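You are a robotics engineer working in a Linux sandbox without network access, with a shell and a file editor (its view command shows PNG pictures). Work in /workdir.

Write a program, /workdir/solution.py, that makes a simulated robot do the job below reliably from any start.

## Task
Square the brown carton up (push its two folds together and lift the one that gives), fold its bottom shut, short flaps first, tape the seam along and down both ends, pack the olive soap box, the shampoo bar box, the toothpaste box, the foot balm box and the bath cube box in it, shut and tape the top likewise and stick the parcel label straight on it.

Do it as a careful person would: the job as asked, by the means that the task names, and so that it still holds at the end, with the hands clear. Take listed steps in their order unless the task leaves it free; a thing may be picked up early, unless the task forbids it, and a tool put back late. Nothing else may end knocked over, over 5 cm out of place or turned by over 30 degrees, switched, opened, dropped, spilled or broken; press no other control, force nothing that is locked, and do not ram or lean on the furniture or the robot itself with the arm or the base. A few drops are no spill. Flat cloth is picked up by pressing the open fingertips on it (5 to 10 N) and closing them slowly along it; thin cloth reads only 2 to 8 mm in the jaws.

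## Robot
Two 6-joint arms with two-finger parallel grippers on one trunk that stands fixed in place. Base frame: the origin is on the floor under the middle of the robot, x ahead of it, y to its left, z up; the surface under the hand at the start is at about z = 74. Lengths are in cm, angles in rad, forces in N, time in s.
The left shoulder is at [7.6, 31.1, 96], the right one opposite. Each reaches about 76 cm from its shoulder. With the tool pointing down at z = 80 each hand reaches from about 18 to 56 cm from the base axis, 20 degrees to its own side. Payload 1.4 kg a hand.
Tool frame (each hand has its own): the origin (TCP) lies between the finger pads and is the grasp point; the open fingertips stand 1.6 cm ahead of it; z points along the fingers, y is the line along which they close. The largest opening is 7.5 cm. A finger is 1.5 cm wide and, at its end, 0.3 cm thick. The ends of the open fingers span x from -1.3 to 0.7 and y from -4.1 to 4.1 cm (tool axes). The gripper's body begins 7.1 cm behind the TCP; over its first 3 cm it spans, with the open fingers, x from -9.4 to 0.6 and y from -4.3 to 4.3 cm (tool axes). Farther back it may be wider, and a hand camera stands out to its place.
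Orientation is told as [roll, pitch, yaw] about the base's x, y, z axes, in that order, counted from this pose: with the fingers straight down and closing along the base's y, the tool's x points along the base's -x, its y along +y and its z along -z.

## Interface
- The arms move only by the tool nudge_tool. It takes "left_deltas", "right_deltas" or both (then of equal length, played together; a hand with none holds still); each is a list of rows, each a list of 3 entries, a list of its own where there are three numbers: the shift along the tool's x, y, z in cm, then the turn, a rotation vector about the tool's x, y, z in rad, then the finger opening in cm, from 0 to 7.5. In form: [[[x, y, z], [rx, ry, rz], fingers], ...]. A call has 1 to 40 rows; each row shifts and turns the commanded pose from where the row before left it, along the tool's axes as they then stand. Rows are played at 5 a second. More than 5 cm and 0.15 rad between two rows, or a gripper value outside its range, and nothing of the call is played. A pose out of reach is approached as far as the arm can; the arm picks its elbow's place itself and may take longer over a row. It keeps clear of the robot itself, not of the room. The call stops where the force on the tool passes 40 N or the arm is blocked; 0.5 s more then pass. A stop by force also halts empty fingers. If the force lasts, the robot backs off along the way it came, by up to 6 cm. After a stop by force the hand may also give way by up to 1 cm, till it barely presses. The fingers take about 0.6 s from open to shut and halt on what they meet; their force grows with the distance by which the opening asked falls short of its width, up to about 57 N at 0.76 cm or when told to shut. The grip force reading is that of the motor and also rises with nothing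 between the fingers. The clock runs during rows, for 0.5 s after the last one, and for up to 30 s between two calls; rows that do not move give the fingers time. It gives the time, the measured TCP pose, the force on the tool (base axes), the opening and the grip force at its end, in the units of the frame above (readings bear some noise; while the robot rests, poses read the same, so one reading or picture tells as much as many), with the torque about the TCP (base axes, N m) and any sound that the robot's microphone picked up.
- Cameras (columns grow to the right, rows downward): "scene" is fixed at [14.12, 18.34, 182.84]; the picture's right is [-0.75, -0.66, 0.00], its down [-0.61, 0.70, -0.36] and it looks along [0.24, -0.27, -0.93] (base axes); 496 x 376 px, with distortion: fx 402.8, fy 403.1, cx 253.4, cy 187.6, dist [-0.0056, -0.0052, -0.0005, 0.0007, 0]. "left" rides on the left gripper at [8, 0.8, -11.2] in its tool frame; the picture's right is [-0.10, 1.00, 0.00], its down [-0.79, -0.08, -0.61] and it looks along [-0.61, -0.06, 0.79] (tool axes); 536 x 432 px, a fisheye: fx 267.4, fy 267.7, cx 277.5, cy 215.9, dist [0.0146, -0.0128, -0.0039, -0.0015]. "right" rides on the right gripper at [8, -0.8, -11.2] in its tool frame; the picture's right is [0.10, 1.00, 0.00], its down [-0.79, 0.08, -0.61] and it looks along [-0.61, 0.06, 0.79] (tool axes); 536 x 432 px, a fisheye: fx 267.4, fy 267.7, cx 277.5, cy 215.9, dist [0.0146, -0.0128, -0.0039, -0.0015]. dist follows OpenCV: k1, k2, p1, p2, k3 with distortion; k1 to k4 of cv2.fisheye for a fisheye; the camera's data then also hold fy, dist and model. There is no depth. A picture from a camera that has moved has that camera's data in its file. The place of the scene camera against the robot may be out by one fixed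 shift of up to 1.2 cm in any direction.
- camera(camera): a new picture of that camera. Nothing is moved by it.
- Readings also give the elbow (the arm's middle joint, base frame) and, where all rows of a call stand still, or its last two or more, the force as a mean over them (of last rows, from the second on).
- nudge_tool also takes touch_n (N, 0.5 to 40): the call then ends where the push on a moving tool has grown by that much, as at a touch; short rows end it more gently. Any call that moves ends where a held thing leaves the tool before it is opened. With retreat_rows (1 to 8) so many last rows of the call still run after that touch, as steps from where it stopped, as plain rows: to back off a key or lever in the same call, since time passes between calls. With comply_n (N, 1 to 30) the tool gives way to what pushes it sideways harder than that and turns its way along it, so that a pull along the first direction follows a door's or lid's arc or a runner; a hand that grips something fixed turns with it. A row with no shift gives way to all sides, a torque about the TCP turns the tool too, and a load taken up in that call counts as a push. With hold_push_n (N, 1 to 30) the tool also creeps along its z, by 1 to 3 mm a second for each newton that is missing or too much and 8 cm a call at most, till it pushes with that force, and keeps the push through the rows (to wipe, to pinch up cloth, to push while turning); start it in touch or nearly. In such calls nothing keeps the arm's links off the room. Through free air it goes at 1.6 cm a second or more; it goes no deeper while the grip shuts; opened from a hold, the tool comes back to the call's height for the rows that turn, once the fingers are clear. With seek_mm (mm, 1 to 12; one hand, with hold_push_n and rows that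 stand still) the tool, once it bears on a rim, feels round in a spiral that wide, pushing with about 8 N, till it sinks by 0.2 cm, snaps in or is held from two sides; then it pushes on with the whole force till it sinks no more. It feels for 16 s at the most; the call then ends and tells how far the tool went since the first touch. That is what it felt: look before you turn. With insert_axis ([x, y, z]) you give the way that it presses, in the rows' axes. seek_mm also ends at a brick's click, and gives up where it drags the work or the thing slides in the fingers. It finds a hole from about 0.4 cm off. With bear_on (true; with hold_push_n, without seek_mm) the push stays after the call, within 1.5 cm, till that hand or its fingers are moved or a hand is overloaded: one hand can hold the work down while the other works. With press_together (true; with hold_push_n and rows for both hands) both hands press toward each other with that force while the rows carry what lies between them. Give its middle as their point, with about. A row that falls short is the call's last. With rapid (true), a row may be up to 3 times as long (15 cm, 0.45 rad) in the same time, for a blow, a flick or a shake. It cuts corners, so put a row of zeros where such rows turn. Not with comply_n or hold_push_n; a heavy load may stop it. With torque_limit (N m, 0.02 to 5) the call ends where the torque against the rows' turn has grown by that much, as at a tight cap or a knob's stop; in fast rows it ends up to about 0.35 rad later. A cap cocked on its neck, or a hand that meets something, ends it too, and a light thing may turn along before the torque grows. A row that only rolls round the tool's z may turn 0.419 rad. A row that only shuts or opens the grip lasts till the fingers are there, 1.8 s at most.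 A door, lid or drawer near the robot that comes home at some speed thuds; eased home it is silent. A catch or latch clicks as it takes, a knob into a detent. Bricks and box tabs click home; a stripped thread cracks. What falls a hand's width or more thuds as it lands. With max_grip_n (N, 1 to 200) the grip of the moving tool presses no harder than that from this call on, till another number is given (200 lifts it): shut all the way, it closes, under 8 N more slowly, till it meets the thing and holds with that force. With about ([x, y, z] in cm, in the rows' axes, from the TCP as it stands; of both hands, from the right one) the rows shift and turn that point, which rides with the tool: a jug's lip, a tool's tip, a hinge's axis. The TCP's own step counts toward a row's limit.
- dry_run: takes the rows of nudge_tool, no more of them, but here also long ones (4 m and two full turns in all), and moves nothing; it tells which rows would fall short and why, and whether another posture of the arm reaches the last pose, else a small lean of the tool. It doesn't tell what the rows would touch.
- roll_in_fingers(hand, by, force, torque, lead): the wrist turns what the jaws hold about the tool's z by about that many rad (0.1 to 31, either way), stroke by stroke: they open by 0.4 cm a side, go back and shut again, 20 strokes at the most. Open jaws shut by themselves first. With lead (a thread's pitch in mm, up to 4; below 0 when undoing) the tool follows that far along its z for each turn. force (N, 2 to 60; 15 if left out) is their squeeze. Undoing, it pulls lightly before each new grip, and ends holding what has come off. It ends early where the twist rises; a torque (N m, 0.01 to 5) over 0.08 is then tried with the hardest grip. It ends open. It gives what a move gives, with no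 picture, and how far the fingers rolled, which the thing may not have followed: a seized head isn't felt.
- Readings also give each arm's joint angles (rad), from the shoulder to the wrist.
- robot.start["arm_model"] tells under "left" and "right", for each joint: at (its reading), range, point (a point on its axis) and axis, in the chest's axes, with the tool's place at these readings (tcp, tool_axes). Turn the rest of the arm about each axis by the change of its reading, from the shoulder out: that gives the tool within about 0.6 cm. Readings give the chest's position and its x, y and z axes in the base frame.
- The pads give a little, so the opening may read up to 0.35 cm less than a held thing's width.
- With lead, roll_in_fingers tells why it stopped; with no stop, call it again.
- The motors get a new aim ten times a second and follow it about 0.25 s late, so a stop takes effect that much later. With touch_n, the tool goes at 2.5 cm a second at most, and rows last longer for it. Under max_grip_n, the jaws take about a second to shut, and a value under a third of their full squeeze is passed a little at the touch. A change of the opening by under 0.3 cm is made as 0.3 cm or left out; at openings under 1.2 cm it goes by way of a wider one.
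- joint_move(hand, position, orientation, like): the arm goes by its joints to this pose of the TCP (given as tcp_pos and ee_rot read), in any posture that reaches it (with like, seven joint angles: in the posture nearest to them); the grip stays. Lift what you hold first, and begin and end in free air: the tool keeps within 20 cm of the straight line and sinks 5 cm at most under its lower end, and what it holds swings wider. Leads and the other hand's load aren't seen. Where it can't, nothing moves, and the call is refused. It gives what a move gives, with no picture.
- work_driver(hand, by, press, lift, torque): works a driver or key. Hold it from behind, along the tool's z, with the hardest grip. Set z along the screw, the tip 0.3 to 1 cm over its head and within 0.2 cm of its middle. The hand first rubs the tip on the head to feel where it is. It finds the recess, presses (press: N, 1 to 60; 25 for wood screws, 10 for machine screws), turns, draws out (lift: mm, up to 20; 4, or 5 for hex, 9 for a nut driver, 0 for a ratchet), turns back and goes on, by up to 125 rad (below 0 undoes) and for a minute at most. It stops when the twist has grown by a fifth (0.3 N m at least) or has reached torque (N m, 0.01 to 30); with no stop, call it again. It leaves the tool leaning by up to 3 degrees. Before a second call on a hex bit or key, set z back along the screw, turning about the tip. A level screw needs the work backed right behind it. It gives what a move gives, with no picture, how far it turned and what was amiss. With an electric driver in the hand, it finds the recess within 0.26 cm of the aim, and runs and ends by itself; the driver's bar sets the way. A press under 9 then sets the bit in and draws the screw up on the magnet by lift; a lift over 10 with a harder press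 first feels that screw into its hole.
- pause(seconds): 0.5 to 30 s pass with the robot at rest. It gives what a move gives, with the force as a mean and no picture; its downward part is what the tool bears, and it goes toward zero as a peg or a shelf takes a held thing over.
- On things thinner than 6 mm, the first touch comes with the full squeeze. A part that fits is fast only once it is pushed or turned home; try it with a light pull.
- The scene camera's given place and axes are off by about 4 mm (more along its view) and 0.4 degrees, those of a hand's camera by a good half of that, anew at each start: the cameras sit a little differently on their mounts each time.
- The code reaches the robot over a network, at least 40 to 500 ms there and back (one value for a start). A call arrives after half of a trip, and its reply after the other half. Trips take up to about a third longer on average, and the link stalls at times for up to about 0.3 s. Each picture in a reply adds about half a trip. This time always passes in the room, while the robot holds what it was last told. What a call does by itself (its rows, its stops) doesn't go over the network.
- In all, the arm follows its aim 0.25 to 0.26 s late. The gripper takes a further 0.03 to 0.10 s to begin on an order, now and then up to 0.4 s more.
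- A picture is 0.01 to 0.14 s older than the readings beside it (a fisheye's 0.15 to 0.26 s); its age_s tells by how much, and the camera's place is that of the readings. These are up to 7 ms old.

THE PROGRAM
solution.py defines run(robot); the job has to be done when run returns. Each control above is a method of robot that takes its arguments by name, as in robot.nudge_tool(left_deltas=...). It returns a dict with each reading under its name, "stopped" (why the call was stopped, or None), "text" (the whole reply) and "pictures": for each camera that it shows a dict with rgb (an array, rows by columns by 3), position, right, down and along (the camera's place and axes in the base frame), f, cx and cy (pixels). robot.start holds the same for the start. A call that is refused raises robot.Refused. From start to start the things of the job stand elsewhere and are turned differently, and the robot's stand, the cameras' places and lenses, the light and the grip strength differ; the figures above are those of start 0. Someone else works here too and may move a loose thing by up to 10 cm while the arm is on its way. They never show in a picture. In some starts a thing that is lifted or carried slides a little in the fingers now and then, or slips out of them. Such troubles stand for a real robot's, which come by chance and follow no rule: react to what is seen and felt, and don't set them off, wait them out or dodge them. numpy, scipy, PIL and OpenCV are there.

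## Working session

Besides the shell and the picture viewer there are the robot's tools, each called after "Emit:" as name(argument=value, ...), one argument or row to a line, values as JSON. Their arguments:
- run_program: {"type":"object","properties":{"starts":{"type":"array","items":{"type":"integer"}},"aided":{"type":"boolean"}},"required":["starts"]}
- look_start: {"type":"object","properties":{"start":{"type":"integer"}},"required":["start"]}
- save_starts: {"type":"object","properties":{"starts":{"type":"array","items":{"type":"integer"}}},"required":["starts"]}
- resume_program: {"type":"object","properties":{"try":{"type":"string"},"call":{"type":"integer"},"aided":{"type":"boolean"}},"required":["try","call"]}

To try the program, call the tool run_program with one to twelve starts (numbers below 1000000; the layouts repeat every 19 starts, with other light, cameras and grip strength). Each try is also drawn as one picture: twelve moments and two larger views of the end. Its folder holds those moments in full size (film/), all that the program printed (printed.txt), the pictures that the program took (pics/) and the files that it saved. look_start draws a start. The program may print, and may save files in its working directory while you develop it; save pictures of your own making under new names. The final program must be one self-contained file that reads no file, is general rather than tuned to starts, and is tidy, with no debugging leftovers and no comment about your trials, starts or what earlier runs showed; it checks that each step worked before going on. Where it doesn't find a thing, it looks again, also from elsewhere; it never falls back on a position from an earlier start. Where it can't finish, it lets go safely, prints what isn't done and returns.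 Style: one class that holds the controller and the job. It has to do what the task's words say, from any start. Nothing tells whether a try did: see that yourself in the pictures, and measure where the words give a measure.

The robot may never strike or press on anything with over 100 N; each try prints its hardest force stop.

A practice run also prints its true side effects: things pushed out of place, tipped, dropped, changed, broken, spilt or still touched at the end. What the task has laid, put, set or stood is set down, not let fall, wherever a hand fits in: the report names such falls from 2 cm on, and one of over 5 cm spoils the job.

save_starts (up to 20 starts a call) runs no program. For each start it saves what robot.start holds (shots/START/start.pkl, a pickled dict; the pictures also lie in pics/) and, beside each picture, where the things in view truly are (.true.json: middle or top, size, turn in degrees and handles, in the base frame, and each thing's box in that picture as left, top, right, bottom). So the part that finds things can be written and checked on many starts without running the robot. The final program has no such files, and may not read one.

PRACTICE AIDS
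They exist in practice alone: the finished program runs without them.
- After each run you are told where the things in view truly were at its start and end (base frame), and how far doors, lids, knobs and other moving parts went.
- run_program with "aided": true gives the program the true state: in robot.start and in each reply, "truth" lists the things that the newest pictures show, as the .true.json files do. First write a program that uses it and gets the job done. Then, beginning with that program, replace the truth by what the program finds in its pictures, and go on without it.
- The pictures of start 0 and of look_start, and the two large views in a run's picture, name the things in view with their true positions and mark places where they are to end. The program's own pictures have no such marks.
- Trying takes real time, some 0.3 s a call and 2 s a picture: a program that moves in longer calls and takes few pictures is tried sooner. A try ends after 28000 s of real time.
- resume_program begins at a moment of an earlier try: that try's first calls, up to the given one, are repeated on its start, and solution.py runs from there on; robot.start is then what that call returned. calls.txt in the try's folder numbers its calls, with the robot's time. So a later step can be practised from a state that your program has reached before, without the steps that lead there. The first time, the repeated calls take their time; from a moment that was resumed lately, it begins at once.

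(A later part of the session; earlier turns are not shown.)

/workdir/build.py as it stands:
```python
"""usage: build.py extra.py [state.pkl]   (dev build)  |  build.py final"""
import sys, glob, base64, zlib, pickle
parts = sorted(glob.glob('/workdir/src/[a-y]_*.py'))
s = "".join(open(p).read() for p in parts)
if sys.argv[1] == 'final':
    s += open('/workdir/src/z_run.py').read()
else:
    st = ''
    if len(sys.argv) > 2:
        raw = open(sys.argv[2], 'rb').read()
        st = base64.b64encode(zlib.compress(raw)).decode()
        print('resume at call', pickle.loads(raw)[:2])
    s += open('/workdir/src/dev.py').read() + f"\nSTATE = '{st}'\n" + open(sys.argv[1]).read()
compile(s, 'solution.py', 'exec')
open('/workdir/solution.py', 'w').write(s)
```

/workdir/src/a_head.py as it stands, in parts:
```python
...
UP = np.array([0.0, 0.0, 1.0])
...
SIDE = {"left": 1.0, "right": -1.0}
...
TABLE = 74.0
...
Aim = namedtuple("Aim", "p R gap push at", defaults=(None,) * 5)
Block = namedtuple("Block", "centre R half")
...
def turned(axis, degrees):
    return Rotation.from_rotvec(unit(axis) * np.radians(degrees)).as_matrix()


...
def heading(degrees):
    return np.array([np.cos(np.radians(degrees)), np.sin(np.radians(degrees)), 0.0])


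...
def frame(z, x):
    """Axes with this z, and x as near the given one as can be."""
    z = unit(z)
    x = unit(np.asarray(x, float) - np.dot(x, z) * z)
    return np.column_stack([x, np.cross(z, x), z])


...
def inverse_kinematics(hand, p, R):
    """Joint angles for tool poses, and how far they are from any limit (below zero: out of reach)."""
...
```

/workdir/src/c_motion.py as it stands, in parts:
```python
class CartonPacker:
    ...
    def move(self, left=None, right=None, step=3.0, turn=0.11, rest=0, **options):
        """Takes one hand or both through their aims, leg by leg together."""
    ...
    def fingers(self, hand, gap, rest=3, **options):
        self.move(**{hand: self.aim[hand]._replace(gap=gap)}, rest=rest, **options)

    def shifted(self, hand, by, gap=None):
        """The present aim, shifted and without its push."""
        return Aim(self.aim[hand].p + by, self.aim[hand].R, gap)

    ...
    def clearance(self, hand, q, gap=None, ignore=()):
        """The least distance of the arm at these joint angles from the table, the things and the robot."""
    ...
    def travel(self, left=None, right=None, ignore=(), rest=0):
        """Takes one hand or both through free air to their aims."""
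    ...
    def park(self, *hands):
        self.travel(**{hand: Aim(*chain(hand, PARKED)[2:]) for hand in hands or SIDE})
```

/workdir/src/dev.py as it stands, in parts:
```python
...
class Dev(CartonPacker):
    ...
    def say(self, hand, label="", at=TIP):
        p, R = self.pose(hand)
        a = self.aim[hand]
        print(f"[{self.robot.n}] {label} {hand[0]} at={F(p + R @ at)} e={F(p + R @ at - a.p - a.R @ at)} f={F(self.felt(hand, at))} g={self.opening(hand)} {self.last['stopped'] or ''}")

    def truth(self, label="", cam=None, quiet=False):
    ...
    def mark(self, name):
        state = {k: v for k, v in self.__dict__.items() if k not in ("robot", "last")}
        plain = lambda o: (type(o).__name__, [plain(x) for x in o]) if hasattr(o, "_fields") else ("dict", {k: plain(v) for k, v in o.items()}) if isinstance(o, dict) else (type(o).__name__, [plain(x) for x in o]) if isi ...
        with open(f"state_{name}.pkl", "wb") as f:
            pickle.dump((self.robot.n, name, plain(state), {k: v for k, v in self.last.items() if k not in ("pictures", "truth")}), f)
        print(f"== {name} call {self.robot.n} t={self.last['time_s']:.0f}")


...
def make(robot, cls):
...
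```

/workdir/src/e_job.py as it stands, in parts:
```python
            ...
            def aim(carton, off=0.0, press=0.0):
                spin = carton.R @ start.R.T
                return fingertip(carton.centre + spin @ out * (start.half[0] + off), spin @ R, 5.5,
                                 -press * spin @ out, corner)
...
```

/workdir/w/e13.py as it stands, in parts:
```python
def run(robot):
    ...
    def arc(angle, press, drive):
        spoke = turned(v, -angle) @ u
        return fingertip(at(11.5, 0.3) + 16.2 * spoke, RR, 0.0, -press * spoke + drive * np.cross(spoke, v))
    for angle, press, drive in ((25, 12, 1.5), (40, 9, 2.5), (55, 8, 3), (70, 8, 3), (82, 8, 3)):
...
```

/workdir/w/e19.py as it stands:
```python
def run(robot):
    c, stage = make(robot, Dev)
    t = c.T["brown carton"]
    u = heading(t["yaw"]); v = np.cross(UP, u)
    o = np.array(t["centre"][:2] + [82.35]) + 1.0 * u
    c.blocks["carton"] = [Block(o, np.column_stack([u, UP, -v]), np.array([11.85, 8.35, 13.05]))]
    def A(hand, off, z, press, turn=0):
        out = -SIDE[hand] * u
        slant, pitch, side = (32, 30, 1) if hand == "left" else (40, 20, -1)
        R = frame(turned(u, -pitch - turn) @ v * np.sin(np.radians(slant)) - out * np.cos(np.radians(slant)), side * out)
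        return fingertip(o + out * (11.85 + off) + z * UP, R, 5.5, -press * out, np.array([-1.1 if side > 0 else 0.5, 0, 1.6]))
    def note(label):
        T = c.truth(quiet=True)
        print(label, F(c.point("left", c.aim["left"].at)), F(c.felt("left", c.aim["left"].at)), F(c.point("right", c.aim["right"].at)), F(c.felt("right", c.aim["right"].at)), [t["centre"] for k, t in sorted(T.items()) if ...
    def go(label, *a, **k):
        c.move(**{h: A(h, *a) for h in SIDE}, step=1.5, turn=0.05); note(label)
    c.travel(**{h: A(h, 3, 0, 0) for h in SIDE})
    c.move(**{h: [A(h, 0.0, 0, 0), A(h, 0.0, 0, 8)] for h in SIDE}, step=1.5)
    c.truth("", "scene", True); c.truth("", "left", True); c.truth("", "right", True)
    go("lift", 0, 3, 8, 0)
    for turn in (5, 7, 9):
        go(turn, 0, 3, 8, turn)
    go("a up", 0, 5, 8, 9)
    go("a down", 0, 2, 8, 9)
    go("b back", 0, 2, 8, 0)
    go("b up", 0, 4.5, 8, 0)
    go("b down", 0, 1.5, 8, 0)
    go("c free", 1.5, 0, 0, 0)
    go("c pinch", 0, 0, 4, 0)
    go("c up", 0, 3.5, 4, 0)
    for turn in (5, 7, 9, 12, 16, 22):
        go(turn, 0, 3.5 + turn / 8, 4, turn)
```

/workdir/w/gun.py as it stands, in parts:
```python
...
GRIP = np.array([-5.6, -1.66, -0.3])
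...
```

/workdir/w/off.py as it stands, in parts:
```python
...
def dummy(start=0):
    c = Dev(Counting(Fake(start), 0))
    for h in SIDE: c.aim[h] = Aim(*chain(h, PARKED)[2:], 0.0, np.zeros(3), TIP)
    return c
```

```bash
cd /workdir
python3 - <<'E'
s=open('w/e19.py').read()
s=s.replace("R, 5.5, -press","R, 0.0, -press").replace("+ 1.0 * u","+ 1.1 * u")
i=s.index("    c.travel(**{h: A(h, 3, 0, 0)")
s=s[:i]+'''    c.travel(**{h: A(h, 3, 0, 0) for h in SIDE})
    c.move(**{h: [A(h, 0.0, 0, 0), A(h, 0.0, 0, 5)] for h in SIDE}, step=1.5)
    c.truth("", "scene", True); c.truth("", "left", True); c.truth("", "right", True)
    go("lift", 0, 3, 5, 0)
    for turn in (5, 10, 16, 24, 35, 50, 65, 80, 90):
        go(turn, 0, 3 + min(turn, 45) / 8, 5, turn)
        if c.T["left wall"]["centre"][2] < 83.0 and c.T["right wall"]["centre"][2] < 83.0: break
'''
open('w/e20.py','w').write(s)
E
python3 build.py w/e20.py runs/021_start17/state_squared.pkl
```

```text
resume at call (29, 'squared')
```

Emit:
resume_program(
  try="021_start17",
  call=29,
  aided=true,
)

```text
start 17: the program ran to its end; ended at 50 s after 11 calls; force stops 0; side effects: none; picture: runs/038_start17/film.png
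truly, at the start (base frame, cm): brown carton middle [44.0, -7.0, 74.2], turned -90.0 degrees; olive soap box middle [37.2, 25.6, 75.5], turned -82.0 degrees; brown carton inside top [39.5, -7.0, 82.3], turned -90.0 degrees; shampoo bar box middle [47.0, 14.9, 75.5], turned 52.0 degrees; toothpaste box middle [51.0, 26.6, 75.5], turned 82.0 degrees; foot balm box middle [61.7, 2.4, 75.8], turned -160.0 degrees; bath cube box middle [64.6, 19.1, 75.6], turned -110.0 degrees; parcel label middle [66.0, -35.0, 81.5], turned -90.0 degrees; brown carton front bottom flap middle [34.9, -7.0, 74.2], turned to 0.0 degrees (shut 90.0, open 0.0); brown carton left bottom flap middle [35.3, -3.5, 74.8], turned to 0.0 degrees (shut 90.0, open 0.0); brown carton back bottom flap middle [34.9, -23.0, 75.1], turned to 0.0 degrees (shut 90.0, open 0.0); brown carton left wall middle [44.0, -3.5, 74.8], turned to 2.0 degrees (shut 90.0, open 0.0); brown carton back wall middle [44.0, -23.0, 75.1], turned to 178.0 degrees (shut 90.0, open 0.0); brown carton front top flap middle [53.1, -7.0, 74.2], turned to 0.0 degrees (shut 90.0, open 0.0); brown carton left top flap middle [52.7, -3.5, 74.8], turned to 0.0 degrees (shut 90.0, open 0.0); brown carton back top flap middle [53.1, -23.0, 75.1], turned to 0.0 degrees (shut 90.0, open 0.0)
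truly, at the end (base frame, cm): brown carton middle [40.6, 1.3, 74.2], turned -95.0 degrees; olive soap box middle [37.2, 25.6, 75.5], turned -82.0 degrees; shampoo bar box middle [46.9, 16.5, 75.5], turned 56.0 degrees; toothpaste box middle [51.0, 26.6, 75.5], turned 82.0 degrees; foot balm box middle [61.7, 2.4, 75.8], turned -160.0 degrees; bath cube box middle [64.6, 19.1, 75.6], turned -110.0 degrees; parcel label middle [66.0, -35.0, 81.5], turned -90.0 degrees; brown carton right wall middle [39.4, -13.0, 81.8], turned to 70.4 degrees (shut 90.0, open 0.0); brown carton right top flap middle [48.1, -13.7, 81.8], turned to -0.0 degrees (shut 90.0, open 0.0); brown carton left wall middle [41.3, 10.3, 82.0], turned to 70.4 degrees (shut 90.0, open 0.0); brown carton back wall middle [40.2, -4.0, 89.6], turned to 109.6 degrees (shut 90.0, open 0.0); brown carton left top flap middle [50.0, 9.5, 82.0], turned to 0.2 degrees (shut 90.0, open 0.0); brown carton back top flap middle [49.3, -4.8, 89.6], turned to 0.0 degrees (shut 90.0, open 0.0); brown carton left bottom flap middle [32.6, 11.0, 82.0], turned to 0.0 degrees (shut 90.0, open 0.0); brown carton back bottom flap middle [31.0, -3.3, 89.6], turned to 0.1 degrees (shut 90.0, open 0.0); brown carton right bottom flap middle [30.7, -12.3, 81.8], turned to -0.0 degrees (shut 90.0, open 0.0)
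truly, parts that move: brown carton front bottom flap turns from 90 (shut) to 0 (open) degrees: 0 at the start, 0 to 0 on the way, 0 at the end; brown carton left bottom flap turns from 90 (shut) to 0 (open) degrees: 0 at the start, 0 to 0 on the way, 0 at the end; brown carton back bottom flap turns from 90 (shut) to 0 (open) degrees: 0 at the start, 0 to 0.1 on the way, 0.1 at the end; brown carton left wall turns from 90 (shut) to 0 (open) degrees: 2 at the start, 2 to 82.5 on the way, 70.4 at the end; brown carton back wall turns from 90 (shut) to 0 (open) degrees: 178 at the start, 97.5 to 178 on the way, 109.6 at the end; brown carton front top flap turns from 90 (shut) to 0 (open) degrees: 0 at the start, 0 to 0 on the way, 0 at the end; brown carton left top flap turns from 90 (shut) to 0 (open) degrees: 0 at the start, 0 to 0.2 on the way, 0.2 at the end; brown carton back top flap turns from 90 (shut) to 0 (open) degrees: 0 at the start, 0 to 0 on the way, 0 at the end
lift (43.6 5.3 85.7) (0.4 -2.7 -0.5) (44.4 -16.9 85.0) (-0.2 2.3 1.2) [[43.3, 6.3, 85.1], [47.6, -16.6, 86.2]] 64.2 16 None
5 (43.3 5.0 86.3) (0.7 -2.7 -0.4) (44.0 -16.8 85.6) (0.0 2.0 0.6) [[42.8, 6.1, 85.6], [48.0, -16.6, 87.1]] 60.5 20 None
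10 (43.2 4.9 87.0) (0.3 -2.0 -0.6) (43.9 -16.7 86.3) (-0.1 2.0 -0.1) [[42.6, 5.9, 86.1], [48.7, -16.6, 87.6]] 58.3 24 None
16 (43.3 4.9 87.8) (-0.3 -1.1 0.3) (43.9 -16.6 87.1) (-0.6 1.1 0.2) [[42.7, 6.0, 86.5], [48.8, -16.5, 88.1]] 58.0 26 None
24 (43.3 4.8 88.9) (-0.7 -0.4 0.7) (43.9 -16.6 88.1) (0.1 1.3 0.6) [[42.6, 6.3, 86.7], [48.7, -16.2, 88.2]] 57.9 27 None
35 (43.4 4.5 90.8) (-0.2 0.1 0.1) (44.0 -16.4 89.9) (-0.3 0.0 0.3) [[41.3, 10.3, 82.0], [39.4, -13.0, 81.8]] 70.4 0 None
```

```bash
cd /workdir/w; cat off.py; cat > s3.py <<'E'
from off import *
c=dummy()
c.blocks={"robot":c.blocks["robot"]}
def grasps(o,yaw,theta):
    u=heading(yaw); v=np.cross(UP,u); spoke=np.cos(np.radians(theta))*u+np.sin(np.radians(theta))*UP
    base=np.array([*o,74.2])
    for name,mid,along,spots in (("back",base+16.35*spoke,u,(-8,-4,0,4,8)),("right",base+11.6*u+8.2*spoke,spoke,(-2,0,3)),("left",base-11.6*u+8.2*spoke,spoke,(-2,0,3))):
        n=np.cross(along,v)
        for s in spots:
            for sw in range(-45,46,15):
                for mis in (-30,-20,-10,0,10,20,30):
                    for cam in (1,-1):
                        z=turned(along,mis)@turned(n,sw)@v
                        y=cam*(turned(along,mis)@n)
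                        R=np.column_stack([np.cross(y,z),y,z])
                        p=mid+s*along-10.6*v
                        yield (name,s,sw,mis,cam),[Aim(p-5*z,R,4.0),Aim(p,R,4.0)]
for theta in (83,35):
  for o,yaw in (((44,-3),-90),((48,-3),-90),((44,-3),-70),((44,-3),-110)):
    for hand in SIDE:
        res=[]
        G=list(grasps(o,yaw,theta))
        P=np.array([[a.p for a in g[1]] for g in G]); R=np.array([[a.R for a in g[1]] for g in G])
        q,m=inverse_kinematics(hand,P,R); m=m.min(1)
        for k in np.where(m>0.08)[0]:
            cl=c.clearance(hand,q[k],4.0,("arm",)).min()
            if cl>1: res.append((abs(G[k][0][3])+0.3*abs(G[k][0][2])-40*min(m[k],0.3),G[k][0],round(m[k],2),round(cl,1)))
        res.sort()
        print(theta,o,yaw,hand,len(res),[(r[1],float(r[2]),float(r[3])) for r in res[:3]])
E
python3 s3.py
```

```text
"""offline harness: from off import *; c=dummy()"""
import glob, pickle, sys
exec("".join(open(p).read() for p in sorted(glob.glob('/workdir/src/[a-y]_*.py'))) + open('/workdir/src/dev.py').read())
class Fake:
    Refused = RuntimeError
    def __init__(s, start=0): s.start = pickle.load(open(f'/workdir/shots/{start}/start.pkl','rb'))
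def dummy(start=0):
    c = Dev(Counting(Fake(start), 0))
    for h in SIDE: c.aim[h] = Aim(*chain(h, PARKED)[2:], 0.0, np.zeros(3), TIP)
    return c
83 (44, -3) -90 left 63 [(('back', -8, 0, -20, 1), 0.28, 3.0), (('right', 3, 45, 0, -1), 0.11, 1.6), (('back', -4, 0, -20, 1), 0.27, 3.0)]
83 (44, -3) -90 right 58 [(('back', 4, 0, -20, -1), 0.31, 3.0), (('back', 8, 0, -20, -1), 0.33, 3.0), (('back', 0, 0, -20, -1), 0.29, 3.0)]
83 (48, -3) -90 left 165 [(('left', 3, 15, 0, 1), 0.35, 1.4), (('right', 3, 15, 0, 1), 0.21, 1.4), (('left', -2, 30, 0, 1), 0.52, 1.4)]
83 (48, -3) -90 right 178 [(('left', 3, 15, 0, 1), 0.3, 1.4), (('left', -2, 30, 0, 1), 0.51, 1.4), (('left', 0, 30, 0, 1), 0.51, 1.4)]
83 (44, -3) -70 left 45 [(('back', -8, 0, -20, 1), 0.15, 1.3), (('right', 3, 15, -20, 1), 0.25, 2.7), (('right', 0, 15, -20, 1), 0.24, 1.3)]
83 (44, -3) -70 right 131 [(('right', -2, 45, 0, 1), 0.34, 4.4), (('right', 0, 45, 0, 1), 0.38, 4.5), (('right', 3, 45, 0, 1), 0.46, 4.7)]
83 (44, -3) -110 left 137 [(('left', 3, 30, 0, 1), 0.3, 2.7), (('left', 0, 30, 0, 1), 0.24, 2.8), (('left', -2, 30, 0, 1), 0.21, 2.4)]
83 (44, -3) -110 right 77 [(('left', -2, 30, 0, 1), 0.38, 2.4), (('left', 0, 30, 0, 1), 0.38, 2.8), (('left', 3, 30, 0, 1), 0.38, 2.7)]
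35 (44, -3) -90 left 0 []
35 (44, -3) -90 right 6 [(('left', 3, 45, -30, -1), 0.5, 2.0), (('back', 4, -45, -30, -1), 0.27, 1.8), (('back', 8, -45, -30, -1), 0.24, 1.8)]
35 (48, -3) -90 left 51 [(('left', 0, 30, 0, 1), 0.17, 1.4), (('left', 3, 30, 0, 1), 0.17, 1.4), (('left', -2, 30, -10, 1), 0.29, 1.1)]
35 (48, -3) -90 right 73 [(('left', 3, 45, 0, 1), 0.25, 2.2), (('right', 3, 45, 0, 1), 0.21, 2.2), (('left', 0, 45, 0, 1), 0.2, 1.7)]
35 (44, -3) -70 left 9 [(('back', 8, -45, -10, -1), 0.24, 1.5), (('back', -8, -15, -30, 1), 0.39, 1.5), (('back', -4, -15, -30, 1), 0.35, 2.3)]
35 (44, -3) -70 right 79 [(('right', 0, 30, 0, 1), 0.29, 1.8), (('right', 3, 30, 0, 1), 0.27, 3.5), (('right', -2, 45, 0, 1), 0.31, 1.1)]
35 (44, -3) -110 left 17 [(('left', -2, 45, -10, 1), 0.4, 1.0), (('left', 0, 45, -20, 1), 0.5, 2.1), (('left', 3, 45, -20, 1), 0.49, 1.5)]
35 (44, -3) -110 right 5 [(('left', -2, 45, -10, 1), 0.35, 1.0), (('left', 3, 45, -20, 1), 0.16, 1.5), (('left', 0, 45, -20, 1), 0.15, 2.1)]
```

```bash
cd /workdir; cat > w/e21.py <<'E'

def run(robot):
    c, stage = make(robot, Dev)
    t = c.T["brown carton"]
    u = heading(t["yaw"]); v = np.cross(UP, u)
    o = np.array(t["centre"][:2] + [82.35]) + 1.1 * u
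    c.blocks["carton"] = [Block(o, np.column_stack([u, UP, -v]), np.array([11.85, 8.35, 13.05]))]
    def note(label):
        T = c.truth(label)
        c.say("right", at=np.zeros(3))
    R = frame(turned(u, -20) @ v, u)
    if inverse_kinematics("right", o + 8 * UP - 11 * v + 3 * u, R)[1] < 0: R = frame(R[:, 2], -u)
    grip = o + 8.1 * UP - 11.0 * v + 3.0 * u
    print(R, inverse_kinematics("right", grip, R))
    c.travel(right=Aim(grip - 5.5 * R[:, 2], R, 4.5))
    c.move(right=Aim(grip, R, 4.5), step=2)
    for cam in ("scene", "right"): c.truth("", cam, True)
    note("there")
    c.fingers("right", 0.0, max_grip_n=25)
    note("shut")
    goal = np.array([42.0, -3.0, 0])
    for a in (20, 30, 45, 60, 75, 90):
        spin = turned(u, -a)
        tall = 8.35 * np.cos(np.radians(a)) + 13.05 * np.sin(np.radians(a))
        centre = np.array([*(o + (goal - o) * a / 90)[:2], TABLE + tall + 2.5])
        c.move(right=Aim(centre + spin @ (grip - o), turned(u, 20 - a) @ R, 0.0), step=2.0, turn=0.08)
        note(a)
    c.truth("", "scene", True)
    c.move(right=c.shifted("right", -2.7 * UP), step=1.0); note("down")
    c.fingers("right", 4.0); note("open")
    c.move(right=c.shifted("right", 7 * UP))
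    c.blocks["carton"] = [Block(np.array([42, -3, 87.05]), turned(UP, t["yaw"]), np.array([11.85, 8.35, 13.05]))]
    c.park()
    T = c.truth("end", "scene")
    print({k: (x.get("centre") or x.get("top")) for k, x in T.items()})
    c.mark("bottom_up")
E
python3 build.py w/e21.py runs/021_start17/state_squared.pkl
```

```text
resume at call (29, 'squared')
```

Emit:
resume_program(
  try="021_start17",
  call=29,
  aided=true,
)

```text
start 17: the program crashed; ended at 52 s after 9 calls; force stops 0; side effects: kit carton back bottom is still touched; picture: runs/039_start17/film.png
truly, at the start (base frame, cm): brown carton middle [44.0, -7.0, 74.2], turned -90.0 degrees; olive soap box middle [37.2, 25.6, 75.5], turned -82.0 degrees; brown carton inside top [39.5, -7.0, 82.3], turned -90.0 degrees; shampoo bar box middle [47.0, 14.9, 75.5], turned 52.0 degrees; toothpaste box middle [51.0, 26.6, 75.5], turned 82.0 degrees; foot balm box middle [61.7, 2.4, 75.8], turned -160.0 degrees; bath cube box middle [64.6, 19.1, 75.6], turned -110.0 degrees; parcel label middle [66.0, -35.0, 81.5], turned -90.0 degrees; brown carton front bottom flap middle [34.9, -7.0, 74.2], turned to 0.0 degrees (shut 90.0, open 0.0); brown carton left bottom flap middle [35.3, -3.5, 74.8], turned to 0.0 degrees (shut 90.0, open 0.0); brown carton back bottom flap middle [34.9, -23.0, 75.1], turned to 0.0 degrees (shut 90.0, open 0.0); brown carton left wall middle [44.0, -3.5, 74.8], turned to 2.0 degrees (shut 90.0, open 0.0); brown carton back wall middle [44.0, -23.0, 75.1], turned to 178.0 degrees (shut 90.0, open 0.0); brown carton front top flap middle [53.1, -7.0, 74.2], turned to 0.0 degrees (shut 90.0, open 0.0); brown carton left top flap middle [52.7, -3.5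, 74.8], turned to 0.0 degrees (shut 90.0, open 0.0); brown carton back top flap middle [53.1, -23.0, 75.1], turned to 0.0 degrees (shut 90.0, open 0.0)
truly, at the end (base frame, cm): brown carton middle [36.1, -2.4, 86.9], turned -86.0 degrees; olive soap box middle [37.2, 25.6, 75.5], turned -82.0 degrees; brown carton inside top [40.7, -1.8, 95.0], turned -86.0 degrees; shampoo bar box middle [47.0, 14.9, 75.5], turned 52.0 degrees; toothpaste box middle [51.0, 26.6, 75.5], turned 82.0 degrees; foot balm box middle [61.7, 2.4, 75.8], turned -160.0 degrees; bath cube box middle [64.6, 19.1, 75.6], turned -110.0 degrees; parcel label middle [66.0, -35.0, 81.5], turned -90.0 degrees; brown carton back bottom flap middle [45.3, -4.1, 103.2], turned to -0.3 degrees (shut 90.0, open 0.0); brown carton right bottom flap middle [39.3, -15.0, 99.0], turned to -0.0 degrees (shut 90.0, open 0.0); brown carton back wall middle [50.0, -4.1, 95.4], turned to 100.9 degrees (shut 90.0, open 0.0); brown carton right wall middle [43.9, -14.9, 91.6], turned to 79.1 degrees (shut 90.0, open 0.0); brown carton front bottom flap middle [31.3, -2.5, 94.7], turned to 0.1 degrees (shut 90.0, open 0.0); brown carton left bottom flap middle [37.7, 8.3, 98.2], turned to -0.0 degrees (shut 90.0, open 0.0); brown carton left wall middle [42.2, 8.4, 90.7], turned to 79.1 degrees (shut 90.0, open 0.0); brown carton back top flap middle [54.7, -4.0, 87.6], turned to 0.0 degrees (shut 90.0, open 0.0)
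truly, parts that move: brown carton front bottom flap turns from 90 (shut) to 0 (open) degrees: 0 at the start, 0 to 0.1 on the way, 0.1 at the end; brown carton left bottom flap turns from 90 (shut) to 0 (open) degrees: 0 at the start, 0 to 0 on the way, -0 at the end; brown carton back bottom flap turns from 90 (shut) to 0 (open) degrees: 0 at the start, -12.7 to 0 on the way, -0.3 at the end; brown carton left wall turns from 90 (shut) to 0 (open) degrees: 2 at the start, 2 to 82.5 on the way, 79.1 at the end; brown carton back wall turns from 90 (shut) to 0 (open) degrees: 178 at the start, 97.5 to 178 on the way, 100.9 at the end; brown carton front top flap turns from 90 (shut) to 0 (open) degrees: 0 at the start, 0 to 0 on the way, 0 at the end; brown carton left top flap turns from 90 (shut) to 0 (open) degrees: 0 at the start, 0 to 0 on the way, -0 at the end; brown carton back top flap turns from 90 (shut) to 0 (open) degrees: 0 at the start, 0 to 0 on the way, 0 at the end
[[ 3.48994967e-02 -3.41811794e-01  9.39120185e-01]
 [-9.99390827e-01 -1.19363309e-02  3.27947995e-02]
 [-2.07526177e-18 -9.39692621e-01 -3.42020143e-01]] (array([ 1.12334084,  0.22035338,  2.57854906, -0.56280558,  2.55435666,
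       -0.99218335]), np.float64(0.43406217819359927))
  T33 there wall=82  ([44.5, -4.6, 74.2], -88.0, 0) 
[33]  r at=(33.6 -9.2 90.6) e=(-0.1 -0.1 0.1) f=(1.7 0.2 -0.1) g=4.55 
  T34 shut wall=79 bbf=-13 ([44.7, -4.2, 74.2], -90.0, 1) 
[34]  r at=(33.8 -9.2 91.4) e=(0.2 -0.1 1.0) f=(0.9 0.3 -3.2) g=0.32 
  T35 20 wall=79  ([41.1, -4.1, 80.3], -87.0, 20) 
[35]  r at=(36.3 -8.5 99.3) e=(-0.2 -0.1 -0.9) f=(0.7 0.3 1.5) g=0.3 
  T36 30 wall=79  ([39.6, -3.6, 82.7], -86.0, 30) 
[36]  r at=(38.0 -8.1 102.3) e=(-0.3 -0.2 -0.5) f=(1.1 0.1 0.4) g=0.3 
  T37 45 wall=79  ([37.5, -3.2, 85.0], -86.0, 45) 
[37]  r at=(41.0 -7.5 104.7) e=(-0.3 -0.1 -0.5) f=(0.4 0.1 0.5) g=0.3 
  T38 60 wall=79  ([36.1, -2.4, 86.9], -86.0, 59) 
[38]  r at=(44.2 -6.9 105.2) e=(-0.3 -0.1 -0.3) f=(-0.1 -0.0 0.5) g=0.3 
Traceback (most recent call last):
  File "solution.py", line 683, in run
    c.move(right=Aim(centre + spin @ (grip - o), turned(u, 20 - a) @ R, 0.0), step=2.0, turn=0.08)
    ~~~~~~^^^^^^^^^^^^^^^^^^^^^^^^^^^^^^^^^^^^^^^^^^^^^^^^^^^^^^^^^^^^^^^^^^^^^^^^^^^^^^^^^^^^^^^^
  File "solution.py", line 260, in move
    raise Trouble(f"the {hand} arm does not reach far enough")
<run_path>.Trouble: the right arm does not reach far enough
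```

```bash
cd /workdir
cat w/gun.py; cat w/s1.py | head -50; ls w; ls runs/007* runs/008* runs/012*/pics
```

```text
ROLLER = np.array([14.15, -4.8, 0.0])
COM = np.array([1.0, 0.0, -0.3])
WEIGHT = 4.5
BETA = np.radians(18)
GRIP = np.array([-5.6, -1.66, -0.3])
GR = frame([np.sin(BETA), 0, -np.cos(BETA)], [1, 0, 0])


def gun_tool(roller, d, psi, lev=0):
    p = np.radians(psi)
    gx = -UP * np.cos(p) - d * np.sin(p)
    gy = UP * np.sin(p) - d * np.cos(p)
    Rg = rot(d, np.radians(lev)) @ np.column_stack([gx, gy, np.cross(gx, gy)])
    return np.asarray(roller, float) + Rg @ (GRIP - ROLLER), Rg @ GR


def on_gun(P, x):
    return P[0] + P[1] @ GR.T @ (x - GRIP)


def loaded(P, push=(0, 0, 0), h="right"):
    """command that holds the gun at P while its roller pushes with that force"""
    q = ik(h, *P)[0]
    tau = torques(h, q, on_gun(P, COM), WEIGHT * UP) + torques(h, q, on_gun(P, ROLLER), push)
    return fk(h, q + tau / STIFF)


def felt(c, h="right"):
    """force on the roller that explains the deflection"""
    P = c.pose(h)
    q = ik(h, *P)[0]
    tau = (q - ik(h, *c.cmd[h])[0]) * STIFF + torques(h, q, on_gun(P, COM), WEIGHT * UP)
    J = np.array([torques(h, q, on_gun(P, ROLLER), f) for f in np.eye(3)]).T
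    w = np.array([1 / 50, 1 / 50, 1 / 50, 1 / 8, 1 / 8, 1 / 8])
    return np.linalg.lstsq(J * w[:, None], tau * w, rcond=None)[0], tau


def view(c, h, t, dist, az, el):
    P = look_pose(h, t, dist, np.radians(az), np.radians(el))
    if P is None:
        print("no pose", t, az, el)
        return
    c.to(rest=2, **{h: P})
exec(open('/workdir/w/base.py').read())
UP=np.array([0,0,1.])
def grasp(flip,beta,gx):
    b=np.radians(beta)
    z=np.array([np.sin(b),0,-np.cos(b)]); x=np.array([np.cos(b),0,np.sin(b)])*(1 if flip else -1)
    return np.array([gx,-1.66,-0.5]),frame(z,x)
def tool(roller,d,psi,G):
    p=np.radians(psi); gx=-UP*np.cos(p)-d*np.sin(p); gy=UP*np.sin(p)-d*np.cos(p)
    Rg=np.column_stack([gx,gy,np.cross(gx,gy)])
    return roller+Rg@(G[0]-[14.15,-4.8,0]),Rg@G[1]
def plan(c,d,H,G):
    W=[(-12.7,H-6,-12),(-12.7,H+1.2,-10),(0,H+1.2,20),(12.7,H+1.2,50),(12.7,H-6,62),(16,H-6,40)]
    return [tool(c+d*a+UP*z,d,psi,G) for a,z,psi in W]
if __name__=='__main__':
  for flip,beta,gx in ((0,0,-7),(0,20,-6),(0,35,-5),(0,45,-5),(1,0,-4.5),(1,20,-6),(1,35,-7),(1,-20,-4.5)):
    G=grasp(flip,beta,gx)
    print('flip',flip,'beta',beta)
    for de in range(60,260,15):
        d=np.array([np.cos(np.radians(de)),np.sin(np.radians(de)),0]); ok=[]
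        for xc in range(30,62,3):
            for yc in range(-30,16,3):
                m=9
                for H in (84.7,92.6):
                    for p,R in plan(np.array([xc,yc,0.]),d,H,G):
                        q,mm=ik('right',p,R); m=min(m,mm,q[4]-0.25,2.9-q[4])
                        if m<0.08: break
                    if m<0.08: break
                if m>=0.08: ok.append((m,xc,yc))
        if ok:
            a=np.array(ok); print('   dir',de,'n',len(ok),'x',a[:,1].min(),a[:,1].max(),'y',a[:,2].min(),a[:,2].max(),'best',np.round(max(ok),2))
all0.png
all1.png
base.py
board.png
cam.py
dev.py
e1.py
e10.py
e11.py
e12.py
e13.py
e14.py
e15.py
e16.py
e17.py
e18.py
e19.py
e2.py
e20.py
e21.py
e3.py
e4.py
e5.py
e6.py
e7.py
e8.py
e9.py
gun.py
kin.py
look.py
m.png
m2.png
mont.py
off.py
r0.png
s0.png
s1.py
s2.py
s3.py
t1.py
t2.py
t3.py
t4.py
runs/007_start18:
calls.txt
film
film.png
pics
printed.txt
solution.py

runs/008_start18:
calls.txt
film
film.png
pics
printed.txt
solution.py

runs/012_start18/pics:
000_left.json
000_left.png
000_right.json
000_right.png
000_scene.json
000_scene.png
007_scene.json
007_scene.png
013_left.json
013_left.png
017_left.json
017_left.png
018_scene.json
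018_scene.png
022_left.json
022_left.png
026_left.json
026_left.png
027_scene.json
027_scene.png
031_left.json
031_left.png
035_left.json
035_left.png
036_scene.json
036_scene.png
040_left.json
040_left.png
044_left.json
044_left.png
045_scene.json
045_scene.png
```

```bash
cd /workdir; python3 - <<'E'
s=open('w/e21.py').read()
s=s.replace("+ 3.0 * u\n","+ 5.0 * u\n").replace("goal = np.array([42.0, -3.0, 0])","goal = np.array([37.0, -8.0, 0])").replace("np.array([42, -3, 87.05])","np.array([37, -8, 87.05])").replace("+ 2.5])","+ 2.0])").replace("-2.7 * UP","-2.2 * UP")
s=s.replace('c.move(right=c.shifted("right", 7 * UP))','c.move(right=Aim(c.aim["right"].p + 5.5 * UP - 1 * v, turned(u, 8) @ c.aim["right"].R))')
s=s.replace("        note(a)\n","")
open('w/e21.py','w').write(s)
E
python3 build.py w/e21.py runs/021_start17/state_squared.pkl; cd w; cat > s4.py <<'E'
from off import *
c=dummy(); c.blocks={"robot":c.blocks["robot"]}
ROLLER = np.array([14.15, -4.8, 0.0])
def gun_tool(roller,d,psi,beta=18,gx=-5.6):
    GR=frame([np.sin(np.radians(beta)),0,-np.cos(np.radians(beta))],[1,0,0]); GRIP=np.array([gx,-1.66,-0.3])
    p=np.radians(psi); x=-UP*np.cos(p)-d*np.sin(p); y=UP*np.sin(p)-d*np.cos(p)
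    Rg=np.column_stack([x,y,np.cross(x,y)])
    return roller+Rg@(GRIP-ROLLER),Rg@GR
for de in (90,105,120,135):
  d=heading(de); print("dir",de)
  for yc in range(4,-21,-4):
    row=""
    for xc in range(30,52,3):
        o=np.array([xc,yc,0.]); ms=[]
        for H in (92.6,84.7):
            W=[(-13,H-5,-10),(-13,H+1.2,-5),(0,H+1.2,20),(13,H+1.2,45),(13,H-5,58)]
            P=[gun_tool(o+d*a+UP*z,d,psi) for a,z,psi in W]
            q,m=inverse_kinematics("right",np.array([p for p,R in P]),np.array([R for p,R in P]))
            ms.append(m.min())
        row+=f" {xc}:{ms[0]:5.2f}/{ms[1]:5.2f}"
    print(f"{yc:4d}",row)
E
python3 s4.py
```

```text
resume at call (29, 'squared')
dir 90
   4  30:-2.32/-2.20 33:-2.28/-2.15 36:-2.21/-2.07 39:-2.11/-1.97 42:-2.02/-1.88 45:-1.96/-1.82 48:-1.94/-1.81 51:-1.96/-1.84
   0  30:-1.92/-1.79 33:-1.86/-1.72 36:-1.78/-1.63 39:-1.67/-1.52 42:-1.58/-1.43 45:-1.53/-1.38 48:-1.53/-1.39 51:-1.56/-1.43
  -4  30:-1.52/-1.37 33:-1.45/-1.29 36:-1.34/-1.18 39:-1.23/-1.07 42:-1.14/-0.98 45:-1.10/-0.95 48:-1.12/-0.97 51:-1.17/-1.04
  -8  30:-1.11/-0.96 33:-1.02/-0.86 36:-0.90/-0.73 39:-0.78/-0.61 42:-0.70/-0.54 45:-0.68/-0.53 48:-0.72/-0.57 51:-0.79/-0.65
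 -12  30:-0.70/-0.53 33:-0.59/-0.41 36:-0.45/-0.27 39:-0.33/-0.15 42:-0.27/-0.10 45:-0.27/-0.11 48:-0.33/-0.18 51:-0.42/-0.27
 -16  30:-0.53/-0.38 33:-0.23/ 0.04 36: 0.00/ 0.05 39: 0.07/ 0.07 42: 0.10/ 0.10 45: 0.09/ 0.13 48: 0.01/ 0.17 51:-0.10/ 0.09
 -20  30:-0.24/ 0.05 33: 0.04/ 0.04 36: 0.06/ 0.06 39: 0.08/ 0.08 42: 0.12/ 0.12 45: 0.16/ 0.16 48: 0.19/ 0.19 51: 0.22/ 0.23
dir 105
   4  30:-1.34/-1.18 33:-1.15/-0.99 36:-1.01/-0.86 39:-0.93/-0.78 42:-0.90/-0.76 45:-0.90/-0.77 48:-0.94/-0.81 51:-1.00/-0.88
   0  30:-0.95/-0.78 33:-0.75/-0.58 36:-0.61/-0.44 39:-0.53/-0.37 42:-0.50/-0.35 45:-0.51/-0.37 48:-0.56/-0.42 51:-0.63/-0.49
  -4  30:-0.56/-0.38 33:-0.35/-0.17 36:-0.21/-0.03 39:-0.13/ 0.04 42:-0.13/ 0.05 45:-0.16/ 0.03 48:-0.21/-0.03 51:-0.28/-0.11
  -8  30:-0.17/ 0.02 33: 0.05/ 0.06 36: 0.08/ 0.08 39: 0.12/ 0.12 42: 0.16/ 0.16 45: 0.20/ 0.20 48: 0.14/ 0.24 51: 0.05/ 0.27
 -12  30: 0.04/ 0.04 33: 0.06/ 0.06 36: 0.09/ 0.09 39: 0.13/ 0.13 42: 0.18/ 0.18 45: 0.22/ 0.22 48: 0.27/ 0.27 51: 0.31/ 0.31
 -16  30: 0.04/ 0.04 33: 0.06/ 0.06 36: 0.10/ 0.10 39: 0.14/ 0.14 42: 0.19/ 0.19 45: 0.24/ 0.24 48: 0.29/ 0.29 51: 0.34/ 0.34
 -20  30: 0.04/ 0.04 33: 0.07/ 0.07 36: 0.11/ 0.11 39: 0.16/ 0.16 42: 0.21/ 0.21 45: 0.27/ 0.27 48: 0.32/ 0.32 51: 0.37/ 0.37
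dir 120
   4  30:-0.21/-0.04 33:-0.11/ 0.07 36:-0.06/ 0.13 39:-0.03/ 0.16 42:-0.03/ 0.17 45:-0.06/ 0.15 48:-0.10/ 0.11 51:-0.16/ 0.05
   0  30: 0.09/ 0.09 33: 0.13/ 0.13 36: 0.17/ 0.17 39: 0.22/ 0.22 42: 0.26/ 0.26 45: 0.30/ 0.31 48: 0.25/ 0.35 51: 0.19/ 0.40
  -4  30: 0.09/ 0.09 33: 0.13/ 0.13 36: 0.17/ 0.17 39: 0.22/ 0.22 42: 0.27/ 0.27 45: 0.32/ 0.32 48: 0.37/ 0.37 51: 0.41/ 0.41
  -8  30: 0.08/ 0.08 33: 0.12/ 0.12 36: 0.17/ 0.17 39: 0.23/ 0.23 42: 0.28/ 0.28 45: 0.33/ 0.33 48: 0.38/ 0.38 51: 0.43/ 0.43
 -12  30: 0.07/ 0.07 33: 0.12/ 0.12 36: 0.17/ 0.17 39: 0.23/ 0.23 42: 0.29/ 0.29 45: 0.35/ 0.35 48: 0.40/ 0.40 51: 0.45/ 0.45
 -16  30: 0.07/ 0.07 33: 0.11/ 0.11 36: 0.17/ 0.17 39: 0.24/ 0.24 42: 0.30/ 0.30 45: 0.36/ 0.36 48: 0.42/ 0.42 51: 0.48/ 0.48
 -20  30: 0.06/ 0.06 33: 0.11/ 0.11 36: 0.17/ 0.17 39: 0.24/ 0.24 42: 0.32/ 0.32 45: 0.39/ 0.39 48: 0.45/ 0.45 51: 0.51/ 0.51
dir 135
   4  30: 0.21/ 0.21 33: 0.25/ 0.25 36: 0.30/ 0.30 39: 0.35/ 0.35 42: 0.40/ 0.40 45: 0.45/ 0.45 48: 0.41/ 0.50 51: 0.17/ 0.54
   0  30: 0.19/ 0.19 33: 0.24/ 0.24 36: 0.30/ 0.30 39: 0.35/ 0.35 42: 0.40/ 0.40 45: 0.46/ 0.46 48: 0.45/ 0.51 51: 0.22/ 0.55
  -4  30: 0.17/ 0.17 33: 0.23/ 0.23 36: 0.29/ 0.29 39: 0.35/ 0.35 42: 0.40/ 0.40 45: 0.46/ 0.46 48: 0.47/ 0.52 51: 0.23/ 0.57
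  -8  30: 0.15/ 0.15 33: 0.21/ 0.21 36: 0.27/ 0.27 39: 0.34/ 0.34 42: 0.41/ 0.41 45: 0.47/ 0.47 48: 0.45/ 0.53 51: 0.22/ 0.55
 -12  30: 0.13/ 0.13 33: 0.19/ 0.19 36: 0.26/ 0.26 39: 0.33/ 0.33 42: 0.41/ 0.41 45: 0.48/ 0.48 48: 0.40/ 0.49 51: 0.17/ 0.49
 -16  30: 0.10/ 0.10 33: 0.16/ 0.16 36: 0.24/ 0.24 39: 0.33/ 0.33 42: 0.41/ 0.41 45: 0.42/ 0.42 48: 0.31/ 0.43 51: 0.09/ 0.44
 -20  30: 0.07/ 0.07 33: 0.13/ 0.13 36: 0.22/ 0.22 39: 0.31/ 0.31 42: 0.35/ 0.33 45: 0.36/ 0.34 48: 0.19/ 0.36 51:-0.03/ 0.39
```

Emit:
resume_program(
  try="021_start17",
  call=29,
  aided=true,
)

```text
start 17: the program crashed; ended at 54 s after 10 calls; force stops 0; side effects: kit carton back bottom is still touched; picture: runs/040_start17/film.png
truly, at the start (base frame, cm): brown carton middle [44.0, -7.0, 74.2], turned -90.0 degrees; olive soap box middle [37.2, 25.6, 75.5], turned -82.0 degrees; brown carton inside top [39.5, -7.0, 82.3], turned -90.0 degrees; shampoo bar box middle [47.0, 14.9, 75.5], turned 52.0 degrees; toothpaste box middle [51.0, 26.6, 75.5], turned 82.0 degrees; foot balm box middle [61.7, 2.4, 75.8], turned -160.0 degrees; bath cube box middle [64.6, 19.1, 75.6], turned -110.0 degrees; parcel label middle [66.0, -35.0, 81.5], turned -90.0 degrees; brown carton front bottom flap middle [34.9, -7.0, 74.2], turned to 0.0 degrees (shut 90.0, open 0.0); brown carton left bottom flap middle [35.3, -3.5, 74.8], turned to 0.0 degrees (shut 90.0, open 0.0); brown carton back bottom flap middle [34.9, -23.0, 75.1], turned to 0.0 degrees (shut 90.0, open 0.0); brown carton left wall middle [44.0, -3.5, 74.8], turned to 2.0 degrees (shut 90.0, open 0.0); brown carton back wall middle [44.0, -23.0, 75.1], turned to 178.0 degrees (shut 90.0, open 0.0);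 brown carton front top flap middle [53.1, -7.0, 74.2], turned to 0.0 degrees (shut 90.0, open 0.0); brown carton left top flap middle [52.7, -3.5, 74.8], turned to 0.0 degrees (shut 90.0, open 0.0); brown carton back top flap middle [53.1, -23.0, 75.1], turned to 0.0 degrees (shut 90.0, open 0.0)
truly, at the end (base frame, cm): brown carton middle [31.0, -6.1, 87.2], turned -86.0 degrees; olive soap box middle [37.2, 25.6, 75.5], turned -82.0 degrees; brown carton inside top [37.4, -5.5, 93.9], turned -86.0 degrees; shampoo bar box middle [47.0, 14.9, 75.5], turned 52.0 degrees; toothpaste box middle [51.0, 26.6, 75.5], turned 82.0 degrees; foot balm box middle [61.7, 2.4, 75.8], turned -160.0 degrees; bath cube box middle [64.6, 19.1, 75.6], turned -110.0 degrees; parcel label middle [66.0, -35.0, 81.5], turned -90.0 degrees; brown carton back bottom flap middle [43.8, -7.9, 100.9], turned to -1.2 degrees (shut 90.0, open 0.0); brown carton right bottom flap middle [36.9, -18.7, 98.3], turned to -0.0 degrees (shut 90.0, open 0.0); brown carton back wall middle [46.5, -7.9, 92.1], turned to 101.1 degrees (shut 90.0, open 0.0); brown carton right wall middle [39.5, -18.7, 90.0], turned to 78.9 degrees (shut 90.0, open 0.0); brown carton front bottom flap middle [28.2, -6.1, 95.9], turned to 0.3 degrees (shut 90.0, open 0.0); brown carton left bottom flap middle [35.2, 4.6, 97.7], turned to -0.0 degrees (shut 90.0, open 0.0); brown carton back top flap middle [49.2, -8.0, 83.4], turned to 0.0 degrees (shut 90.0, open 0.0); brown carton left wall middle [37.9, 4.6, 89.4], turned to 78.9 degrees (shut 90.0, open 0.0)
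truly, parts that move: brown carton front bottom flap turns from 90 (shut) to 0 (open) degrees: 0 at the start, 0 to 0.3 on the way, 0.3 at the end; brown carton left bottom flap turns from 90 (shut) to 0 (open) degrees: 0 at the start, 0 to 0 on the way, -0 at the end; brown carton back bottom flap turns from 90 (shut) to 0 (open) degrees: 0 at the start, -12.4 to 0 on the way, -1.2 at the end; brown carton left wall turns from 90 (shut) to 0 (open) degrees: 2 at the start, 2 to 82.5 on the way, 78.9 at the end; brown carton back wall turns from 90 (shut) to 0 (open) degrees: 178 at the start, 97.5 to 178 on the way, 101.1 at the end; brown carton front top flap turns from 90 (shut) to 0 (open) degrees: 0 at the start, 0 to 0 on the way, 0 at the end; brown carton left top flap turns from 90 (shut) to 0 (open) degrees: 0 at the start, 0 to 0 on the way, -0 at the end; brown carton back top flap turns from 90 (shut) to 0 (open) degrees: 0 at the start, 0 to 0 on the way, 0 at the end
[[ 3.48994967e-02 -3.41811794e-01  9.39120185e-01]
 [-9.99390827e-01 -1.19363309e-02  3.27947995e-02]
 [-2.07526177e-18 -9.39692621e-01 -3.42020143e-01]] (array([ 1.08726311,  0.17319539,  2.65750093, -0.62638412,  2.52561807,
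       -1.03073142]), np.float64(0.3924990711332539))
  T33 there wall=82  ([44.5, -4.6, 74.2], -88.0, 0) 
[33]  r at=(33.5 -11.3 90.4) e=(-0.2 -0.2 -0.0) f=(2.6 0.1 -0.6) g=4.55 
  T34 shut wall=79 bbf=-12 ([44.6, -4.2, 74.3], -89.0, 1) 
[34]  r at=(33.9 -11.3 91.4) e=(0.2 -0.2 1.0) f=(0.8 0.1 -3.8) g=0.32 
Traceback (most recent call last):
  File "solution.py", line 683, in run
    c.move(right=Aim(centre + spin @ (grip - o), turned(u, 20 - a) @ R, 0.0), step=2.0, turn=0.08)
    ~~~~~~^^^^^^^^^^^^^^^^^^^^^^^^^^^^^^^^^^^^^^^^^^^^^^^^^^^^^^^^^^^^^^^^^^^^^^^^^^^^^^^^^^^^^^^^
  File "solution.py", line 260, in move
    raise Trouble(f"the {hand} arm does not reach far enough")
<run_path>.Trouble: the right arm does not reach far enough
```

```bash
cd /workdir/w; cat > s5.py <<'E'
from off import *
c=dummy(); c.blocks={"robot":c.blocks["robot"]}
HALF=np.array([11.85,8.35,13.05])
def pose(o,yaw,tilt,lift):
    u=heading(yaw); R=turned(u,-tilt)@np.column_stack([u,UP,-np.cross(UP,u)])
    return np.array([*o,TABLE+np.abs(R[2])@HALF+lift]),R
def options(o0,y0,o1,y1):
    o0,o1=np.array(o0,float),np.array(o1,float)
    for s in (-7,-3.5,0,3.5,7):
      for sw in range(-45,46,15):
        for mis in (0,10,20,30):
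          for cam in (1,-1):
            G=frame(turned([0,1,0],sw)@[0,0,-1.],[cam,0,0]); g=np.array([s,8.15,10.8])
            st=[pose(o0+(o1-o0)*t,y0+(y1-y0)*t,mis+(90-mis)*t,1.5) for t in np.linspace(0,1,6)]+[pose(o1,y1,90,0)]
            aims=[Aim(p+R@g,R@G,3.5) for p,R in st]
            p,R=pose(o0,y0,0,0); R0=turned(R[:,0],-mis)@R@G
            first=Aim(p+R@g,R0,3.5); last=aims[-1]
            aims=[first._replace(p=first.p-5*R0[:,2]),first]+aims+[last._replace(p=last.p+4.6*UP)]
            yield (s,sw,mis,cam),aims
for o0,y0 in (((44,-3),-90),((46,-3),-75),((46,-3),-60),((50,-3),-75)):
  for o1,y1 in (((42,-6),-60),((40,-6),-60),((42,-6),-90)):
    for hand in SIDE:
        G=list(options(o0,y0,o1,y1))
        P=np.array([[a.p for a in g[1]] for g in G]); R=np.array([[a.R for a in g[1]] for g in G])
        q,m=inverse_kinematics(hand,P,R); m=m.min(1); res=[]
        for k in np.where(m>0.05)[0]:
            cl=c.clearance(hand,q[k],3.5,("arm",)).min()
            if cl>1 and np.abs(np.diff(q[k][:,3:],axis=0)).max()<1.2: res.append((abs(G[k][0][2])*0.3-40*min(m[k],0.3),G[k][0],round(m[k],2),round(cl,1)))
        res.sort()
        if res: print(o0,y0,o1,y1,hand,len(res),[(r[1],float(r[2]),float(r[3])) for r in res[:3]])
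E
python3 s5.py
```

```text
(44, -3) -90 (42, -6) -60 left 11 [((0, -45, 30, -1), 0.3, 4.7), ((0, -45, 20, -1), 0.22, 2.4), ((-7, -30, 30, -1), 0.27, 4.6)]
(44, -3) -90 (40, -6) -60 left 13 [((3.5, -45, 20, -1), 0.32, 2.4), ((-3.5, -30, 20, -1), 0.24, 2.2), ((0, -45, 30, -1), 0.3, 4.7)]
(44, -3) -90 (42, -6) -90 left 1 [((-7, -45, 30, 1), 0.05, 4.9)]
(44, -3) -90 (42, -6) -90 right 7 [((-3.5, 45, 20, -1), 0.08, 2.6), ((-3.5, 30, 20, -1), 0.06, 3.0), ((-3.5, 45, 30, -1), 0.08, 5.2)]
(46, -3) -75 (42, -6) -60 left 12 [((-7, -30, 20, -1), 0.34, 3.0), ((-3.5, -45, 20, -1), 0.37, 3.1), ((0, -45, 20, -1), 0.44, 3.1)]
(46, -3) -75 (40, -6) -60 left 14 [((-7, -30, 20, -1), 0.43, 3.0), ((-3.5, -45, 20, -1), 0.37, 3.1), ((0, -45, 20, -1), 0.52, 3.1)]
(46, -3) -75 (42, -6) -90 right 15 [((3.5, 45, 20, -1), 0.26, 5.5), ((0, 45, 20, -1), 0.19, 5.8), ((7, 45, 10, -1), 0.12, 5.1)]
(46, -3) -60 (42, -6) -60 left 12 [((-7, -45, 20, -1), 0.4, 2.1), ((-3.5, -45, 20, -1), 0.42, 2.9), ((0, -45, 20, -1), 0.44, 3.1)]
(46, -3) -60 (40, -6) -60 left 15 [((-7, -45, 20, -1), 0.4, 2.1), ((-3.5, -45, 20, -1), 0.42, 2.9), ((0, -45, 20, -1), 0.44, 3.1)]
(46, -3) -60 (42, -6) -90 right 21 [((0, 45, 10, -1), 0.15, 5.8), ((0, 45, 20, -1), 0.19, 5.8), ((3.5, 45, 30, -1), 0.25, 5.5)]
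(50, -3) -75 (42, -6) -60 left 13 [((-7, -30, 20, -1), 0.34, 4.2), ((-3.5, -45, 20, -1), 0.43, 4.1), ((0, -45, 20, -1), 0.44, 4.6)]
(50, -3) -75 (40, -6) -60 left 16 [((3.5, -45, 10, -1), 0.31, 1.2), ((-7, -30, 20, -1), 0.43, 4.2), ((-3.5, -45, 20, -1), 0.43, 4.1)]
(50, -3) -75 (42, -6) -90 right 20 [((3.5, 45, 20, -1), 0.26, 5.5), ((3.5, 45, 10, -1), 0.17, 5.5), ((7, 45, 10, -1), 0.17, 5.1)]
```

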